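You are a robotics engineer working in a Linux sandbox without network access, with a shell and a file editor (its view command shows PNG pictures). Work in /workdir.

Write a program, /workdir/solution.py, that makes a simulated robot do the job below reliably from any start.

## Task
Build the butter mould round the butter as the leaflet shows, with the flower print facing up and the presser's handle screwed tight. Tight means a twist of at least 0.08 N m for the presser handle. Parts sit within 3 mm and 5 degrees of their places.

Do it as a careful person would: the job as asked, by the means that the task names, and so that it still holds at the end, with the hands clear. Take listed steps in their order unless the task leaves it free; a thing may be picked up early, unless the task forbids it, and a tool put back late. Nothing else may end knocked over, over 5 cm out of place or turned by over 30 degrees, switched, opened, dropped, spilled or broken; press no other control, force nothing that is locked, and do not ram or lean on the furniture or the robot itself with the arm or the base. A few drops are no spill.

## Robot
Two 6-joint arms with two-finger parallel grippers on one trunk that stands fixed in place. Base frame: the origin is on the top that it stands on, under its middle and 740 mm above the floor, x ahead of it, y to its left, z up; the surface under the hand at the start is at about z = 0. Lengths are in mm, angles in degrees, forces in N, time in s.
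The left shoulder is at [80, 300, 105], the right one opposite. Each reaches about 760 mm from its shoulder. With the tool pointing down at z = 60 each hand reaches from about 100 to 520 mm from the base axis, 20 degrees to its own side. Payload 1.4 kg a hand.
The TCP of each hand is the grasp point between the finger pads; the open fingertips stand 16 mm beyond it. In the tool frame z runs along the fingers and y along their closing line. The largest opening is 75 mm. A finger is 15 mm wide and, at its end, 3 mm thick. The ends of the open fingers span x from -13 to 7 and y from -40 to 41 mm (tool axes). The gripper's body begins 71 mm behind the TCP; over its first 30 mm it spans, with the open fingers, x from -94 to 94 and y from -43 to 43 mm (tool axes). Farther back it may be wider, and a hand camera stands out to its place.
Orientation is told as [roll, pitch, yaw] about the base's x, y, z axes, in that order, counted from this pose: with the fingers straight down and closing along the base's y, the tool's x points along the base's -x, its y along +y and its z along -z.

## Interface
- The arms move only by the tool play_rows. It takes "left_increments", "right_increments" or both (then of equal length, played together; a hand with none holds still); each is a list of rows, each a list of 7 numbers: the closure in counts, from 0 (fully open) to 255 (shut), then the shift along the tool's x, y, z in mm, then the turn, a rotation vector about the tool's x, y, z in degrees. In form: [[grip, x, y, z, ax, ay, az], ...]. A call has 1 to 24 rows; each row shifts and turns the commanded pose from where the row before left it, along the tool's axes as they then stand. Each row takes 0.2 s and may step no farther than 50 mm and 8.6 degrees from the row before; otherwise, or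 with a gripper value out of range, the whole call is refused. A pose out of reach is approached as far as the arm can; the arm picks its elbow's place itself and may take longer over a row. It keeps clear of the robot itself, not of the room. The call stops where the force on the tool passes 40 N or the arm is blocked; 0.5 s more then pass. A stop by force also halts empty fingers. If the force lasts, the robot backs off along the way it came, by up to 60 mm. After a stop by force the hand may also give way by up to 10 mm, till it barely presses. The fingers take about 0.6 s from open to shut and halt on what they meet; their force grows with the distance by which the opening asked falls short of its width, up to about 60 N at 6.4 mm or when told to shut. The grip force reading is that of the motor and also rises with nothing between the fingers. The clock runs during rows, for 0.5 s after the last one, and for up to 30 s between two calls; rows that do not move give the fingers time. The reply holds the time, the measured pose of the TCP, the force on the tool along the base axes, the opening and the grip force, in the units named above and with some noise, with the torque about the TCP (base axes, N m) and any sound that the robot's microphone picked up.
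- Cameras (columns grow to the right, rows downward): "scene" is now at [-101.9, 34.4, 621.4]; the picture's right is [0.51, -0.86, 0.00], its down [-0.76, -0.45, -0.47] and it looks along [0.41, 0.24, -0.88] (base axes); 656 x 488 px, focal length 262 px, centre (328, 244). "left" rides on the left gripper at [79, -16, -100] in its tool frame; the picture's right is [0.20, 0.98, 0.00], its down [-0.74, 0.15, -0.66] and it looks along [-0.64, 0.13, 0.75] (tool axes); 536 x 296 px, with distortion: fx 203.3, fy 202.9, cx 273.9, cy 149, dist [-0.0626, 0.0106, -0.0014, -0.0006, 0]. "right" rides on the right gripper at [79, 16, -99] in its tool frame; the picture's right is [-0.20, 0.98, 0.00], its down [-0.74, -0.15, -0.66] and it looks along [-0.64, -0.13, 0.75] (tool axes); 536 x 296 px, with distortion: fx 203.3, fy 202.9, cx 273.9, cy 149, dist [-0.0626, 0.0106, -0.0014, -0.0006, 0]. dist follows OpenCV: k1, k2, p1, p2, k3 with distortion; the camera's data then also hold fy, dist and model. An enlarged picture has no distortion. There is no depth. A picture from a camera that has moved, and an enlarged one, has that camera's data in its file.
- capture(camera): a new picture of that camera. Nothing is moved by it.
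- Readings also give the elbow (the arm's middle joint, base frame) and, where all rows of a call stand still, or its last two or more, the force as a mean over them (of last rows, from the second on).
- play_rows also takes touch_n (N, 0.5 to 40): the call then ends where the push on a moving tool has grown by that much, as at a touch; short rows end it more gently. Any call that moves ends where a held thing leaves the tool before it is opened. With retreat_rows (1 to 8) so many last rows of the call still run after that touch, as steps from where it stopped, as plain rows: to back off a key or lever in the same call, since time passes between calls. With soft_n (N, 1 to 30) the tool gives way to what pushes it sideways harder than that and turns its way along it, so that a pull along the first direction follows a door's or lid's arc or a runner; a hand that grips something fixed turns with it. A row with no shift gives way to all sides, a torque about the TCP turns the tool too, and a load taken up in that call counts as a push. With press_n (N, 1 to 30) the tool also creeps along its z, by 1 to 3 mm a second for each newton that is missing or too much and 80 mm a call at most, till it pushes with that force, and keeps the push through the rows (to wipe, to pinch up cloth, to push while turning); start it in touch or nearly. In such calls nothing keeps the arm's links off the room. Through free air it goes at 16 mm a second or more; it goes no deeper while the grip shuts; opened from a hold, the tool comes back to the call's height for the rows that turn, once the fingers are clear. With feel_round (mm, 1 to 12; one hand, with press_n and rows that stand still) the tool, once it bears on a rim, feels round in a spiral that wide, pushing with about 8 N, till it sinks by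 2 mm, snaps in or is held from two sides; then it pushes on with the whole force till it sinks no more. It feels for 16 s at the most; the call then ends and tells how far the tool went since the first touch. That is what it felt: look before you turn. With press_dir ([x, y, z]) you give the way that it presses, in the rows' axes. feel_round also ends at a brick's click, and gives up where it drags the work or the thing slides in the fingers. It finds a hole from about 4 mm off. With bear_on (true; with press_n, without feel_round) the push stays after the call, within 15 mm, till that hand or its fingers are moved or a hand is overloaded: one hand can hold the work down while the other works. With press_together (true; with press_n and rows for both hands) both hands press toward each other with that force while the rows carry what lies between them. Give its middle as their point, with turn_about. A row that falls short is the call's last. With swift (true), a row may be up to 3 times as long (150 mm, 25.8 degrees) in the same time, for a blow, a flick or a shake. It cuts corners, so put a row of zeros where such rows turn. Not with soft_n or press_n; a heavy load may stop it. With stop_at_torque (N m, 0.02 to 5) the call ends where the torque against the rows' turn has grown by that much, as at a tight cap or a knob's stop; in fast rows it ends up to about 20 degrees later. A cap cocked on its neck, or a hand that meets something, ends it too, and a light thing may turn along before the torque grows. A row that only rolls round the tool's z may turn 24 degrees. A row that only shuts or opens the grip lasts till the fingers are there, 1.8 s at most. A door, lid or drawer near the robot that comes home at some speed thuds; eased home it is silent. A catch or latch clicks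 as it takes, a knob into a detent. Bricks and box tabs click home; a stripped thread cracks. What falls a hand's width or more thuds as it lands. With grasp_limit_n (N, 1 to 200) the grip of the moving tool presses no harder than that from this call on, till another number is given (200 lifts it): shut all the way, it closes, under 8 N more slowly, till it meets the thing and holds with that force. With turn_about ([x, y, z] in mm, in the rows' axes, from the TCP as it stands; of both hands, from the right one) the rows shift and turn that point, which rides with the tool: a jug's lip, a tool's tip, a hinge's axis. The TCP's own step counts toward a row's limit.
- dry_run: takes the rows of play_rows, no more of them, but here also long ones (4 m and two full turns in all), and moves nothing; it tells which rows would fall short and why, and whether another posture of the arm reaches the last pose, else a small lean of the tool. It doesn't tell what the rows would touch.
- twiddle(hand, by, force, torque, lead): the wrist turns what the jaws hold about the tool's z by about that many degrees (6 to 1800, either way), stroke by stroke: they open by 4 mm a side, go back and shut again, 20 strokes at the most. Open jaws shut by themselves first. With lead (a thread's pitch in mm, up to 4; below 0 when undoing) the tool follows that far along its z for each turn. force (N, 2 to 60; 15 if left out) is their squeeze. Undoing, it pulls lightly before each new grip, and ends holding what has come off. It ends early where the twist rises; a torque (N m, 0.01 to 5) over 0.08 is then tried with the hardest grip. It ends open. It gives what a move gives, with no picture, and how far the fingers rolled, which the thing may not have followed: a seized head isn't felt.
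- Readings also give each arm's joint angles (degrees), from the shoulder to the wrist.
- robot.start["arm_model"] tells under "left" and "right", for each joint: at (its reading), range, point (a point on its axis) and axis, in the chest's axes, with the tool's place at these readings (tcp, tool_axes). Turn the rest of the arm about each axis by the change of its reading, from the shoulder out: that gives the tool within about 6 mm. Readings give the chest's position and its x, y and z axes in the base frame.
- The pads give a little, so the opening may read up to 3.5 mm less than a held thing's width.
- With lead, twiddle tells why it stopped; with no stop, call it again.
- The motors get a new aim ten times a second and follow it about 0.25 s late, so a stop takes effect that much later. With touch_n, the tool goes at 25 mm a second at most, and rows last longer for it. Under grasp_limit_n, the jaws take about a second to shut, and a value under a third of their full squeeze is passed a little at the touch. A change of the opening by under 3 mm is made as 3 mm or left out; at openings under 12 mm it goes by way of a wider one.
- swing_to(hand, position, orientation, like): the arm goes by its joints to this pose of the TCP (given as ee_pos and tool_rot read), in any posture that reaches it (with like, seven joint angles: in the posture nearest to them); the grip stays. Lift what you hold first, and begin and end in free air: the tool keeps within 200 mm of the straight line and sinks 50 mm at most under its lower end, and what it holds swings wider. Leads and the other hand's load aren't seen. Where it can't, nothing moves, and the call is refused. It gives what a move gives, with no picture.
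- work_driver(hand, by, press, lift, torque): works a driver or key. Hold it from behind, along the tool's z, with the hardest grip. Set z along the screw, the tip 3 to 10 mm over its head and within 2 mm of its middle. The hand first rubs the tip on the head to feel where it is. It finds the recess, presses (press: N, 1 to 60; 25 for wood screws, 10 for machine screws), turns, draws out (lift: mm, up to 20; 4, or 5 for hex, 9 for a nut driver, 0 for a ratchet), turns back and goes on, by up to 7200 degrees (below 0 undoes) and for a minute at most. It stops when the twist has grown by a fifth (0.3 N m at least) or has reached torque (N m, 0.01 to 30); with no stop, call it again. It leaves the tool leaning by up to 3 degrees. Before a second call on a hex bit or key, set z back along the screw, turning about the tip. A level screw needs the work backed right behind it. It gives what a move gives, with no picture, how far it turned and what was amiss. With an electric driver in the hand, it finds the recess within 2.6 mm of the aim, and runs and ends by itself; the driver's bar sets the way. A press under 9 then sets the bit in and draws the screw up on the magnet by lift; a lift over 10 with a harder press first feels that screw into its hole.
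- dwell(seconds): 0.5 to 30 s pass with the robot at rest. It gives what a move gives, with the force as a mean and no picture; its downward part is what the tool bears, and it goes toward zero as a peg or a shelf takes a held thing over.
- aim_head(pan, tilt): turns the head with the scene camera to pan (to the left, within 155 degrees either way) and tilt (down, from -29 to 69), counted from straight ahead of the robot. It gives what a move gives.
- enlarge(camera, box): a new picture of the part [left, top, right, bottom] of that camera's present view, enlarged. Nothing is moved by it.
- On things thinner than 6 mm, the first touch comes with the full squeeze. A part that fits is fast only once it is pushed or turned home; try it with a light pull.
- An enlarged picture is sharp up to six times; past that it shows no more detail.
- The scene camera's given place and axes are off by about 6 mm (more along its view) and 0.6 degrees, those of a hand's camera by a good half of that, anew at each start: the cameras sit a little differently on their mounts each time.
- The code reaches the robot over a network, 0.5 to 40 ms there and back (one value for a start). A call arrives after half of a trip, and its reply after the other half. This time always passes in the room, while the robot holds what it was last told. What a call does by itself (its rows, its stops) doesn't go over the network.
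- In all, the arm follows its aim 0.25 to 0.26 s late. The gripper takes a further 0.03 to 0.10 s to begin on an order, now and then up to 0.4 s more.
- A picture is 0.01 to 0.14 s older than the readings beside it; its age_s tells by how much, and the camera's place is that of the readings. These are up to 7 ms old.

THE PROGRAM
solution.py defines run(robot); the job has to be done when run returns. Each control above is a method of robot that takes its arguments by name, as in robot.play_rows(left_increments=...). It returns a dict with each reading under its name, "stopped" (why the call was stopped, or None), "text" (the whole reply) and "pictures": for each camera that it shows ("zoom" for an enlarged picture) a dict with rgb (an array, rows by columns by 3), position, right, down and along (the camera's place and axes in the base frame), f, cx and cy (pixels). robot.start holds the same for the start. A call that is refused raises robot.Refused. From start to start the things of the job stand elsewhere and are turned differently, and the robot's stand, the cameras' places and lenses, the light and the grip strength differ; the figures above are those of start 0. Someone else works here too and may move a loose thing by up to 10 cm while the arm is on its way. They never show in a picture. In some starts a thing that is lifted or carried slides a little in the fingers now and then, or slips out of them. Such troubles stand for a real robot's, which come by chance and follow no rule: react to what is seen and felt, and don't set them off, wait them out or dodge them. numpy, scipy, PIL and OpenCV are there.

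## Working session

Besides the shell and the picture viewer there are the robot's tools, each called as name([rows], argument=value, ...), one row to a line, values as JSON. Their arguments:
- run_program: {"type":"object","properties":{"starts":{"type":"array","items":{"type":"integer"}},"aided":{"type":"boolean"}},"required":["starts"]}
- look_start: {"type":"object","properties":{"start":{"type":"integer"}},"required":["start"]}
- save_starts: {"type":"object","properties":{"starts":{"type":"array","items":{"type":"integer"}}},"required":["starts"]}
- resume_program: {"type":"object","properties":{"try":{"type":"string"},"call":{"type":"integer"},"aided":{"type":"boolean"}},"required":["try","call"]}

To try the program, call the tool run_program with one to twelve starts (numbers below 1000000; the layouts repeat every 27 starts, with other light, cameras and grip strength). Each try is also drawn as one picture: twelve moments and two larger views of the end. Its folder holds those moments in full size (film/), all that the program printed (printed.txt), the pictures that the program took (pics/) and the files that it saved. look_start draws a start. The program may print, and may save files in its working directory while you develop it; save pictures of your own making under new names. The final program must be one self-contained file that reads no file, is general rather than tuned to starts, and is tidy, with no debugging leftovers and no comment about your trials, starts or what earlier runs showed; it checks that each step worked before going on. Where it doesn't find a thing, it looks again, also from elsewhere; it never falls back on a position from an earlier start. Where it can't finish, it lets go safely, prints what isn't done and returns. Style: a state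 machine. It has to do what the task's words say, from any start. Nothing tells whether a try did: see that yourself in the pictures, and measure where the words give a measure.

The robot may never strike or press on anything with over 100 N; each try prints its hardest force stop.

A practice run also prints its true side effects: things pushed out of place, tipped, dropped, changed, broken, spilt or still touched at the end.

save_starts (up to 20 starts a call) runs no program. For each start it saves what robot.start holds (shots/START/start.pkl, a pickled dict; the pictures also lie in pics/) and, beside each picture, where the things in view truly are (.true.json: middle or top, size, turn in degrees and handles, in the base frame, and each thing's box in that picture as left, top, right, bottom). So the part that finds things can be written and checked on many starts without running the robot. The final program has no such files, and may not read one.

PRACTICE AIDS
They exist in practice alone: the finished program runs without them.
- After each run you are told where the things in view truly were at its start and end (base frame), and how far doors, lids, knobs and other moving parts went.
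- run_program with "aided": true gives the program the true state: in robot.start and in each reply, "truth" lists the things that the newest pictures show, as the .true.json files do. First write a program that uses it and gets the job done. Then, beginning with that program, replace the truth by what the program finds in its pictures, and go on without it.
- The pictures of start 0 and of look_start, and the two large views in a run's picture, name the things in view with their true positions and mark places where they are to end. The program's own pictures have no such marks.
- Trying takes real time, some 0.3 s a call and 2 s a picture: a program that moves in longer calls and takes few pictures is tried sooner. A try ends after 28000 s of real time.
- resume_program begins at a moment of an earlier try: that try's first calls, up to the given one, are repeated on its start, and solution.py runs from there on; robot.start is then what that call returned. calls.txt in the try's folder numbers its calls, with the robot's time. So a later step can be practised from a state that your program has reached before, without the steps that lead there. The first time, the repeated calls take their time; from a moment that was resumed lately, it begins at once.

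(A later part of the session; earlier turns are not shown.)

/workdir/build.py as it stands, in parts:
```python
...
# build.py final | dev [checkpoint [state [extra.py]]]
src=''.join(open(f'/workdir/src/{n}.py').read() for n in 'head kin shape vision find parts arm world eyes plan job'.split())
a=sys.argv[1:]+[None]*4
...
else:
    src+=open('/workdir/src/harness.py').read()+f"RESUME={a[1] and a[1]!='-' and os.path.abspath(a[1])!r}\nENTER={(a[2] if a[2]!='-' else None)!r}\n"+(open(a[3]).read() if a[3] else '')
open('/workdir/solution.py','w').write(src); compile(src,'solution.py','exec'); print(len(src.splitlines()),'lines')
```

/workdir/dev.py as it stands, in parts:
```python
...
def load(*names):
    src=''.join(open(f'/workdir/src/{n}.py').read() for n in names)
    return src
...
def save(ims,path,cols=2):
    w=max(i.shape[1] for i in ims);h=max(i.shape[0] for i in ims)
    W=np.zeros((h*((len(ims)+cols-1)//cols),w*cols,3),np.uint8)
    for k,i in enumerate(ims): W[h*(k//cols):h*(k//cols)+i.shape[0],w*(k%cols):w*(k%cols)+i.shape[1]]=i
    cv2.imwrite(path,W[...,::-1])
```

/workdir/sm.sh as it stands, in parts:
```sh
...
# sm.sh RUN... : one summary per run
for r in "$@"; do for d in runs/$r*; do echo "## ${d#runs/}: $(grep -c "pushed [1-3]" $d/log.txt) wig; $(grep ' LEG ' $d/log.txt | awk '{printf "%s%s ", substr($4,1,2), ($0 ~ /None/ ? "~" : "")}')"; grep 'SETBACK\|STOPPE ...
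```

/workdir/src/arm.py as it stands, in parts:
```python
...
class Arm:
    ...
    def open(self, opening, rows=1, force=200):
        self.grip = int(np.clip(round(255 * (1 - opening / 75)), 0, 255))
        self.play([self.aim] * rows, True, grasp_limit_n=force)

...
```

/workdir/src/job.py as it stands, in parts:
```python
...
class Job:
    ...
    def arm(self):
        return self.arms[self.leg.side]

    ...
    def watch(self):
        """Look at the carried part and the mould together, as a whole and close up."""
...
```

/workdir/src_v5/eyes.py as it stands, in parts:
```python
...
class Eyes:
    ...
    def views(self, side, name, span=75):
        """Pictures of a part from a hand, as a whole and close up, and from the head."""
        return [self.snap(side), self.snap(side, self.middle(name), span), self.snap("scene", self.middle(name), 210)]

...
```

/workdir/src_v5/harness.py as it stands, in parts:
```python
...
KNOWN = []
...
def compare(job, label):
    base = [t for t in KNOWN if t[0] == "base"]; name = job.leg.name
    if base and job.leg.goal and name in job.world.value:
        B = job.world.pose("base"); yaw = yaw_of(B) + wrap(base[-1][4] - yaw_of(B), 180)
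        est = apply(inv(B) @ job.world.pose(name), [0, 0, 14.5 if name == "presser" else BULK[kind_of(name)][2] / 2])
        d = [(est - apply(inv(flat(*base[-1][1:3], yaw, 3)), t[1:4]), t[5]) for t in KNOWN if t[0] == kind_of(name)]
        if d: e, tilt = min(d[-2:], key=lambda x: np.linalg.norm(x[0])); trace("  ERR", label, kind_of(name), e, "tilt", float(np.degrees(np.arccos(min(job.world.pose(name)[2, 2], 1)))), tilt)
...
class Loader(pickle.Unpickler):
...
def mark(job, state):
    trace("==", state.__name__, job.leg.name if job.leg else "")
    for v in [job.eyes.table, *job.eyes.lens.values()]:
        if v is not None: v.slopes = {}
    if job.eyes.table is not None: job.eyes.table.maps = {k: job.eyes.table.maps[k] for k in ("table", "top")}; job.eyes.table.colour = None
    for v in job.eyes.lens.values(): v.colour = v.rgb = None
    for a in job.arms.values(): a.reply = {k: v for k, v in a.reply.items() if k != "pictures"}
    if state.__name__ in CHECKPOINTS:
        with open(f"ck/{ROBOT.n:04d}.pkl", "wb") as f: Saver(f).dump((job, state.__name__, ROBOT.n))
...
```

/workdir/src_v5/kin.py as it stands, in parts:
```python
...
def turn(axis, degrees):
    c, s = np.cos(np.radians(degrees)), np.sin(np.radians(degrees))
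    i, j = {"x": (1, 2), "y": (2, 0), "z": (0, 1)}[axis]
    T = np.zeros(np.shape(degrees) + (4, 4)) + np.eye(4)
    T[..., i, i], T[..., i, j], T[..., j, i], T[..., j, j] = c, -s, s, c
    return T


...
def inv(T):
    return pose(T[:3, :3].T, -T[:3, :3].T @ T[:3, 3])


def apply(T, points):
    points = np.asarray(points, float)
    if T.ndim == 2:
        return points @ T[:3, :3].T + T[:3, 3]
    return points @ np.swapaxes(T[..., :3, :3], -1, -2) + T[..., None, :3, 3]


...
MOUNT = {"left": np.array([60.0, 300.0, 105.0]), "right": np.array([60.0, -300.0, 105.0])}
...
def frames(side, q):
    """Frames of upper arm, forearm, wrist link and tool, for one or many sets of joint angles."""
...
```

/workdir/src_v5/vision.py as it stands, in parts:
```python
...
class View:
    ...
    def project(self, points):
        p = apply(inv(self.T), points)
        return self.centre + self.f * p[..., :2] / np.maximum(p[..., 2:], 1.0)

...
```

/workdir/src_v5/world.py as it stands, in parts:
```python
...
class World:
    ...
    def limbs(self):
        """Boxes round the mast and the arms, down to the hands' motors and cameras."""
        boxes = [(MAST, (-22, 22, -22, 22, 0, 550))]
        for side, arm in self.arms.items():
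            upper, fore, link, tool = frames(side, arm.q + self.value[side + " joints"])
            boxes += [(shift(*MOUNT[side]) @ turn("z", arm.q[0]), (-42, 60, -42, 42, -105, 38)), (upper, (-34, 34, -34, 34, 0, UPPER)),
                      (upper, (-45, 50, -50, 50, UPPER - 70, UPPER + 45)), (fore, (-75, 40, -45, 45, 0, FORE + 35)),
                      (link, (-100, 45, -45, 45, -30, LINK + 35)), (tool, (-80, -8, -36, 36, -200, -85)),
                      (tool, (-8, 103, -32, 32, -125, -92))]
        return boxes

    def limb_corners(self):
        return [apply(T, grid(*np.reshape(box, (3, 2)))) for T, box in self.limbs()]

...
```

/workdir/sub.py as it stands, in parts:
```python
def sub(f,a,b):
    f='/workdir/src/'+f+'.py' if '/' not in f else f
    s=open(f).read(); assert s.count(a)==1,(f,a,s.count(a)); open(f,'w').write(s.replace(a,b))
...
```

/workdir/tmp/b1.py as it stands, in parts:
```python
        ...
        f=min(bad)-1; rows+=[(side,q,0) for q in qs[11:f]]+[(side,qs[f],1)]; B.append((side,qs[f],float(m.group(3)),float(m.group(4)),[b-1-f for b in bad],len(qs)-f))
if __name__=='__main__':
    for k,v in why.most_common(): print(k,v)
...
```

```bash
cd /workdir && cat > tmp/rp.py <<'EOF'
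# replay watches: rp.py KINDS RUNGLOB...   (env PATCH = python code applied after loading)
import os,sys,glob,json,re as _re
os.chdir('/workdir'); SRC=''.join(open(f'src/{n}.py').read() for n in 'head kin shape vision find parts arm world eyes plan job'.split())
for a,b in json.loads(os.environ.get('SUB','[]')): assert a in SRC,a; SRC=SRC.replace(a,b)
os.makedirs('/tmp/rp',exist_ok=True); H=open('src/harness.py').read(); os.chdir('/tmp/rp'); exec(SRC+H); os.chdir('/workdir')
from PIL import Image
def pic(f):
    d=json.load(open(f[:-4]+'.json')); d['rgb']=np.array(Image.open(f).convert('RGB')); return d
class Fake:
    n=0;t=0;dir=None
    class Refused(Exception): pass
    def capture(s,camera): s.n+=1; return {'pictures':{camera:pic(glob.glob(f'{s.dir}/pics/{s.n:03d}_{camera}.png')[0])}}
    def enlarge(s,camera,box): s.n+=1; return {'pictures':{'zoom':pic(f'{s.dir}/pics/{s.n:03d}_zoom.png')}}
ROBOT=Fake(); VERB=int(os.environ.get('V',0)); OUT=[]
def trace(*a):
    if a[0]=='  ERR': OUT.append(a[3])
    if VERB: print(ROBOT.n,*[f"{x:.2f}" if isinstance(x,(float,np.floating)) else x for x in a])
draw_=show
def show(job,v,label,num=None):
    if VERB and isinstance(v,list):
        os.chdir('/tmp/rp'); [draw_(job,x,label,ROBOT.n-len(v)+1+k) for k,x in enumerate(v)]; os.chdir('/workdir')
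    if isinstance(v,list): compare(job,label)
def known(log,n):
    KNOWN.clear()
    for l in log:
        if ' TRUTH ' in l and int(l.split()[0])<=n:
            now=[(m[0],*map(int,m[1:])) for m in _re.findall(r"(\w+)\((-?\d+),(-?\d+),(-?\d+) y(-?\d+) t(\d+)\)",l)]
            KNOWN[:]=[t for t in KNOWN if t[0] in('side','end','yoke') or t[0] not in [x[0] for x in now]]+now
def load_ck(d,n):
    ROBOT.dir=d; job,state,ROBOT.n=Loader(open(f'{d}/ck/{n:04d}.pkl','rb')).load(); return job
if __name__=='__main__':
  for kind in sys.argv[1].split(','):
    E=[]
    for d in [d for g in sys.argv[2:] for d in sorted(glob.glob(f'runs/{g}*'))]:
        log=open(d+'/log.txt').read().splitlines(); job=None
        for l in log:
            w=l.split()
            if w[2:4]==['==','line_up'] and w[4]==kind and job is None: job=load_ck(d,int(w[0])); OUT.clear()
            elif job and w[2]=='watch': ROBOT.n=int(w[0])-3; known(log,int(w[0])); job.gripping=lambda:True; job.watch()
            elif job and w[2]=='==':
                if OUT and w[3]!='recover': E.append(OUT[-1]); VERB and print(d,w[0],OUT[-1])
                job=None
    E=np.array(E); print(kind,len(E),'mean',E.mean(0),'rms',np.sqrt((E**2).mean(0)),'worst x',np.sort(np.abs(E[:,0]))[-4:],'y',np.sort(np.abs(E[:,1]))[-3:])
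EOF
sed -i 's/job.gripping=lambda:True; job.watch()/job.gripping=lambda:True; tryw(job)/; s/^def load_ck/def tryw(job):\n    try: job.watch()\n    except Setback as e: print("setback",ROBOT.dir,ROBOT.n,e)\ndef load_ck/' tmp/rp.py
export OMP_NUM_THREADS=1; time python3 tmp/rp.py butter 033 030 &
cp src/world.py /tmp/world_old.py; sleep 3; python3 - <<'EOF'
from sub import *
sub('world','''            upper, fore, link, tool = frames(side, arm.q + self.value[side + " joints"])
''','''            upper, fore, link, tool = (self.value[side + " stand"] @ T for T in frames(side, arm.q + self.value[side + " joints"]))
            bracket = tool @ turn("z", -11.4 * np.sign(MOUNT[side][1]))
''')
sub('world','''(tool, (-8, 103, -32, 32, -125, -92))]''','''(bracket, (-8, 80, -9, 9, -120, -98)), (bracket, (70, 108, -16, 16, -126, -88))]''')
EOF
python3 tmp/rp.py butter 033 030; wait; V=1 python3 tmp/rp.py butter 033_start83 >/dev/null; cat > tmp/t2.py <<'EOF'
__name__='x'; exec(open('tmp/rp.py').read())
ims=[]
for d,ck,n in (('033_start83',None,112),('033_start89',None,185)):
    log=open(f'runs/{d}/log.txt').read().splitlines(); ck=max(int(l.split()[0]) for l in log if '== line_up' in l and int(l.split()[0])<n)
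    job=load_ck('runs/'+d,ck); ROBOT.n=n-1; vs=job.eyes.views(job.leg.side,'butter'); v=vs[2]; im=v.rgb.copy()
    for c in job.world.limb_corners():
        if (apply(inv(v.T),c)[:,2]>5).all(): cv2.polylines(im,[cv2.convexHull(np.clip(v.project(c),-3000,3000).astype(np.int32))],True,(0,255,0))
    ims.append(im)
Image.fromarray(np.hstack(ims)).resize((1000,372)).save('tmp/a.png')
EOF
python3 tmp/t2.py
```

```text
Traceback (most recent call last):
  File "/workdir/tmp/rp.py", line 42, in <module>
    elif job and w[2]=='watch': ROBOT.n=int(w[0])-3; known(log,int(w[0])); job.gripping=lambda:True; tryw(job)
                                                                                                     ~~~~^^^^^
  File "/workdir/tmp/rp.py", line 30, in tryw
    try: job.watch()
         ~~~~~~~~~^^
  File "<string>", line 1668, in watch
  File "<string>", line 1097, in views
  File "<string>", line 1019, in snap
  File "/workdir/tmp/rp.py", line 12, in capture
    def capture(s,camera): s.n+=1; return {'pictures':{camera:pic(glob.glob(f'{s.dir}/pics/{s.n:03d}_{camera}.png')[0])}}
                                                                  ~~~~~~~~~~~~~~~~~~~~~~~~~~~~~~~~~~~~~~~~~~~~~~~~~^^^
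IndexError: list index out of range

real	0m0.414s
user	0m0.343s
sys	0m0.049s
Traceback (most recent call last):
  File "/workdir/tmp/rp.py", line 42, in <module>
    elif job and w[2]=='watch': ROBOT.n=int(w[0])-3; known(log,int(w[0])); job.gripping=lambda:True; tryw(job)
                                                                                                     ~~~~^^^^^
  File "/workdir/tmp/rp.py", line 30, in tryw
    try: job.watch()
         ~~~~~~~~~^^
  File "<string>", line 1669, in watch
  File "<string>", line 1098, in views
  File "<string>", line 1020, in snap
  File "/workdir/tmp/rp.py", line 12, in capture
    def capture(s,camera): s.n+=1; return {'pictures':{camera:pic(glob.glob(f'{s.dir}/pics/{s.n:03d}_{camera}.png')[0])}}
                                                                  ~~~~~~~~~~~~~~~~~~~~~~~~~~~~~~~~~~~~~~~~~~~~~~~~~^^^
IndexError: list index out of range
Traceback (most recent call last):
  File "/workdir/tmp/rp.py", line 42, in <module>
    elif job and w[2]=='watch': ROBOT.n=int(w[0])-3; known(log,int(w[0])); job.gripping=lambda:True; tryw(job)
                                                                                                     ~~~~^^^^^
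  File "/workdir/tmp/rp.py", line 30, in tryw
    try: job.watch()
         ~~~~~~~~~^^
  File "<string>", line 1669, in watch
  File "<string>", line 1098, in views
  File "<string>", line 1020, in snap
  File "/workdir/tmp/rp.py", line 12, in capture
    def capture(s,camera): s.n+=1; return {'pictures':{camera:pic(glob.glob(f'{s.dir}/pics/{s.n:03d}_{camera}.png')[0])}}
                                                                  ~~~~~~~~~~~~~~~~~~~~~~~~~~~~~~~~~~~~~~~~~~~~~~~~~^^^
IndexError: list index out of range
Traceback (most recent call last):
  File "/workdir/tmp/t2.py", line 5, in <module>
    job=load_ck('runs/'+d,ck); ROBOT.n=n-1; vs=job.eyes.views(job.leg.side,'butter'); v=vs[2]; im=v.rgb.copy()
                                               ~~~~~~~~~~~~~~^^^^^^^^^^^^^^^^^^^^^^^
  File "<string>", line 1098, in views
  File "<string>", line 1027, in snap
  File "<string>", line 13, in enlarge
  File "<string>", line 8, in pic
FileNotFoundError: [Errno 2] No such file or directory: 'runs/033_start89/pics/186_zoom.json'
```

View /workdir/tmp/a.png

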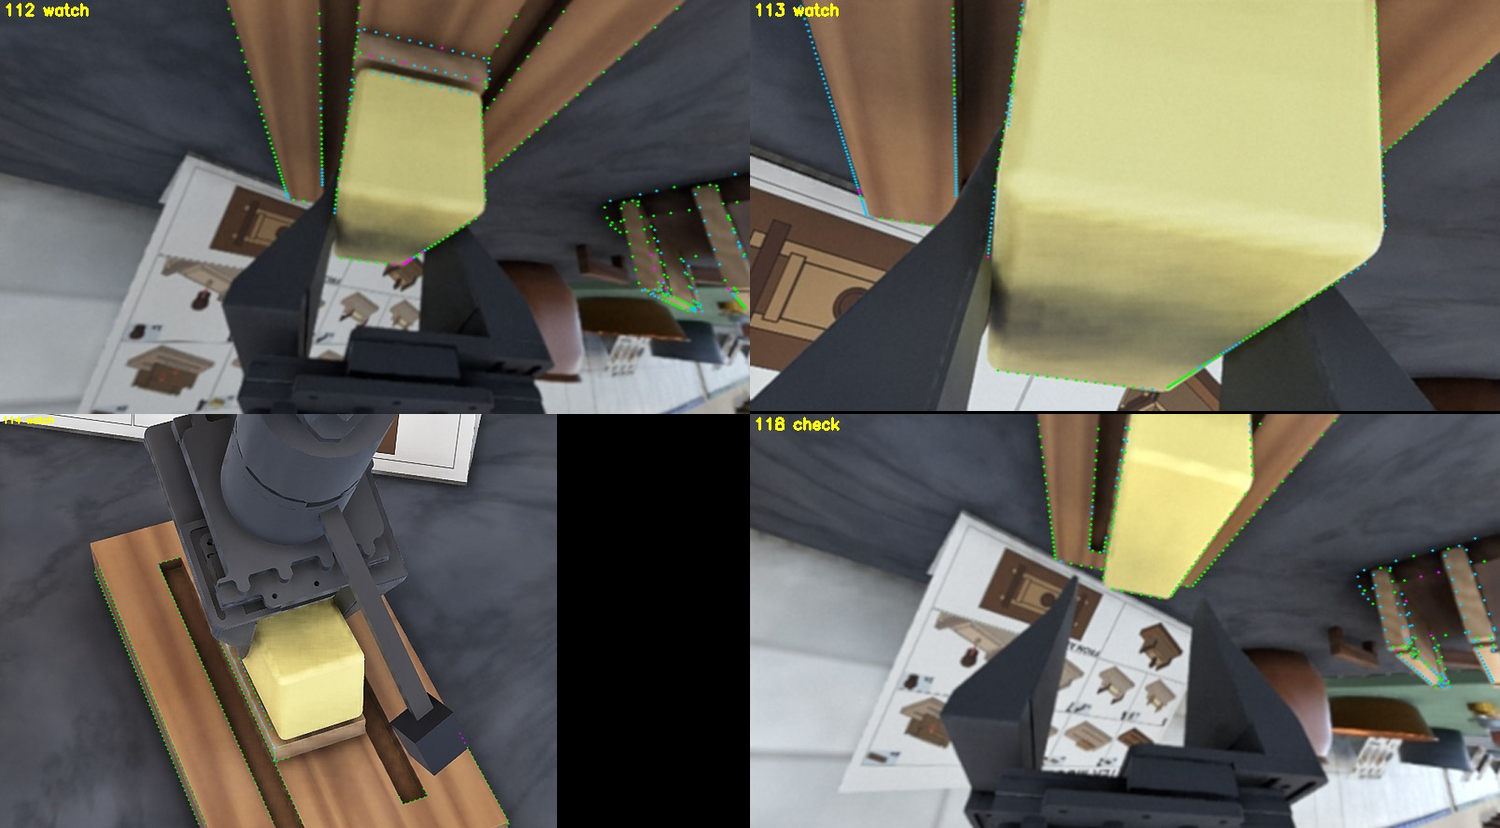

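```bash
cd /workdir && python3 - <<'EOF'
s=open('tmp/rp.py').read()
s=s.replace("{s.n:03d}","{s.n-sum(x<s.n for x in s.dry):03d}").replace("    ROBOT.dir=d; job,","    ROBOT.dry=[int(l.split()[0]) for l in open(d+'/log.txt') if '  dry ' in l]; ROBOT.dir=d; job,")
open('tmp/rp.py','w').write(s)
EOF
export OMP_NUM_THREADS=1; (SUB='[["(bracket, (-8, 80, -9, 9, -120, -98))","(tool, (-8, 103, -32, 32, -125, -92))"]]' python3 tmp/rp.py butter 033 030 2>&1 | tail -3 | sed 's/^/OLD /') & time python3 tmp/rp.py butter 033 030 2>&1 | tail -3; wait; python3 tmp/t2.py 2>&1 | tail -3 && echo made
```

```text
OLD     def capture(s,camera): s.n+=1; return {'pictures':{camera:pic(glob.glob(f'{s.dir}/pics/{s.n-sum(x<s.n for x in s.dry):03d}_{camera}.png')[0])}}
OLD                                                                   ~~~~~~~~~~~~~~~~~~~~~~~~~~~~~~~~~~~~~~~~~~~~~~~~~~~~~~~~~~~~~~~~~~~~~~~~~~~^^^
OLD IndexError: list index out of range
    def capture(s,camera): s.n+=1; return {'pictures':{camera:pic(glob.glob(f'{s.dir}/pics/{s.n-sum(x<s.n for x in s.dry):03d}_{camera}.png')[0])}}
                                                                  ~~~~~~~~~~~~~~~~~~~~~~~~~~~~~~~~~~~~~~~~~~~~~~~~~~~~~~~~~~~~~~~~~~~~~~~~~~~^^^
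IndexError: list index out of range
  File "<string>", line 1020, in snap
  File "<string>", line 12, in capture
IndexError: list index out of range
made
real	0m0.536s
user	0m0.853s
sys	0m0.068s
```

```bash
cd /workdir && for s in 50 51 82 89; do echo $s $(ls runs/033_start$s/pics/*.png | wc -l) $(grep -c "capture\|enlarge" runs/033_start$s/calls.txt) $(ls runs/033_start$s/pics | tail -1); done; ls runs/033_start89/pics | grep png | sed -n '55,100p' | tr '\n' ' '; ls runs/030_start38/pics/*.png | wc -l; df -h /workdir | tail -1; du -sh runs
```

```text
50 142 139 265_zoom.png
51 317 314 858_zoom.png
82 332 329 911_zoom.png
89 260 257 555_left.png
120_zoom.png 121_zoom.png 123_left.png 124_zoom.png 125_zoom.png 128_left.png 129_zoom.png 130_zoom.png 134_left.png 135_zoom.png 136_zoom.png 141_left.png 142_zoom.png 143_zoom.png 147_left.png 148_zoom.png 149_zoom.png 152_left.png 153_zoom.png 154_zoom.png 159_scene.png 160_zoom.png 161_zoom.png 162_zoom.png 163_zoom.png 164_zoom.png 165_zoom.png 166_zoom.png 167_zoom.png 168_zoom.png 169_zoom.png 174_left.png 176_left.png 177_zoom.png 185_left.png 187_left.png 188_zoom.png 189_zoom.png 192_left.png 193_zoom.png 194_zoom.png 198_left.png 199_zoom.png 200_zoom.png 202_left.png 203_zoom.png 337
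/dev/vda        252G   14G   68G  18% /
13G	runs
```

```bash
cd /workdir && python3 - <<'EOF'
import re
s=open('tmp/rp.py').read()
i=s.index("    def capture"); j=s.index("ROBOT=Fake()")
s=s[:i]+'''    def capture(s,camera): s.n+=1; return {'pictures':{camera:pic(s.files[s.n])}}
    def enlarge(s,camera,box): s.n+=1; return {'pictures':{'zoom':pic(s.files[s.n])}}
def files(d):
    ns=[int(l.split()[0]) for l in open(d+'/calls.txt') if 'capture' in l or 'enlarge' in l]
    fs=[f for f in sorted(glob.glob(d+'/pics/*.png'),key=lambda f:int(f.split('/')[-1].split('_')[0]))]
    return dict(zip(ns[::-1],fs[::-1]))
'''+s[j:]
s=s.replace("ROBOT.dry=[int(l.split()[0]) for l in open(d+'/log.txt') if '  dry ' in l];","ROBOT.files=files(d);")
open('tmp/rp.py','w').write(s)
EOF
export OMP_NUM_THREADS=1; (SUB='[["(bracket, (-8, 80, -9, 9, -120, -98))","(tool, (-8, 103, -32, 32, -125, -92))"]]' python3 tmp/rp.py butter 033 030 2>&1 | tail -3 | sed 's/^/OLD /') & time python3 tmp/rp.py butter 033 030 2>&1 | tail -3; wait; python3 tmp/t2.py 2>&1 | tail -3
```

```text
OLD butter 16 mean [ 0.22 -0.43 -1.08] rms [1.23 0.79 1.34] worst x [1.26 1.28 1.62 3.68] y [1.07 1.11 2.02]
butter 16 mean [ 0.17 -0.56 -0.83] rms [0.68 0.86 1.06] worst x [0.84 1.   1.11 1.2 ] y [1.11 1.23 2.02]
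real	0m51.535s
user	1m38.744s
sys	0m0.836s
```

View /workdir/tmp/a.png

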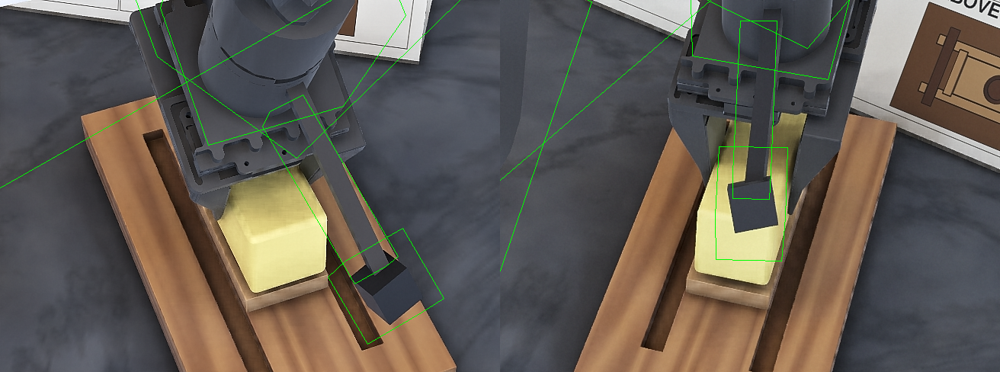

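```bash
cd /workdir && export OMP_NUM_THREADS=1; (SUB='[["travel / 90 - 0.02","travel / 90 - 0.12"]]' python3 tmp/rp.py butter,side,end,yoke,presser 033_start8[2369] 033_start90 2>&1 | tail -8 | sed 's/^/DRIFT /' > /tmp/r1.txt) & python3 tmp/rp.py butter,side,end,yoke,presser 033_start8[2369] 033_start90 2>&1 | tail -8; wait; cat /tmp/r1.txt
```

```text
butter 7 mean [ 0.35 -0.28 -0.62] rms [0.78 0.68 0.93] worst x [0.6  0.83 1.11 1.2 ] y [0.75 1.03 1.23]
side 12 mean [-0.01 -0.07  0.67] rms [0.51 0.59 1.12] worst x [0.65 0.65 0.76 0.92] y [0.83 0.93 1.12]
end 9 mean [0.04 0.14 0.55] rms [0.43 0.71 0.75] worst x [0.41 0.58 0.61 0.82] y [0.88 1.04 1.1 ]
yoke 16 mean [ 0.16 -0.22 -0.11] rms [0.49 0.6  0.33] worst x [0.61 0.66 0.84 1.14] y [0.87 1.05 1.05]
presser 4 mean [-0.1  -0.06  0.89] rms [0.51 0.32 0.93] worst x [0.06 0.07 0.56 0.83] y [0.09 0.29 0.55]
DRIFT butter 7 mean [ 0.39 -0.31 -0.76] rms [1.01 0.7  1.19] worst x [0.9  1.09 1.22 1.64] y [0.79 1.01 1.24]
DRIFT side 12 mean [ 0.03 -0.09  0.74] rms [0.45 0.6  1.09] worst x [0.64 0.64 0.65 0.68] y [0.87 0.9  1.08]
DRIFT end 9 mean [-0.14  0.25  0.5 ] rms [0.51 0.63 0.7 ] worst x [0.58 0.62 0.66 0.84] y [0.78 1.01 1.01]
DRIFT yoke 16 mean [ 0.16 -0.26 -0.07] rms [0.49 0.64 0.35] worst x [0.55 0.67 0.86 1.13] y [0.87 1.03 1.24]
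DRIFT presser 4 mean [-0.08 -0.03  0.91] rms [0.52 0.32 0.95] worst x [0.03 0.18 0.62 0.8 ] y [0.14 0.26 0.56]
```

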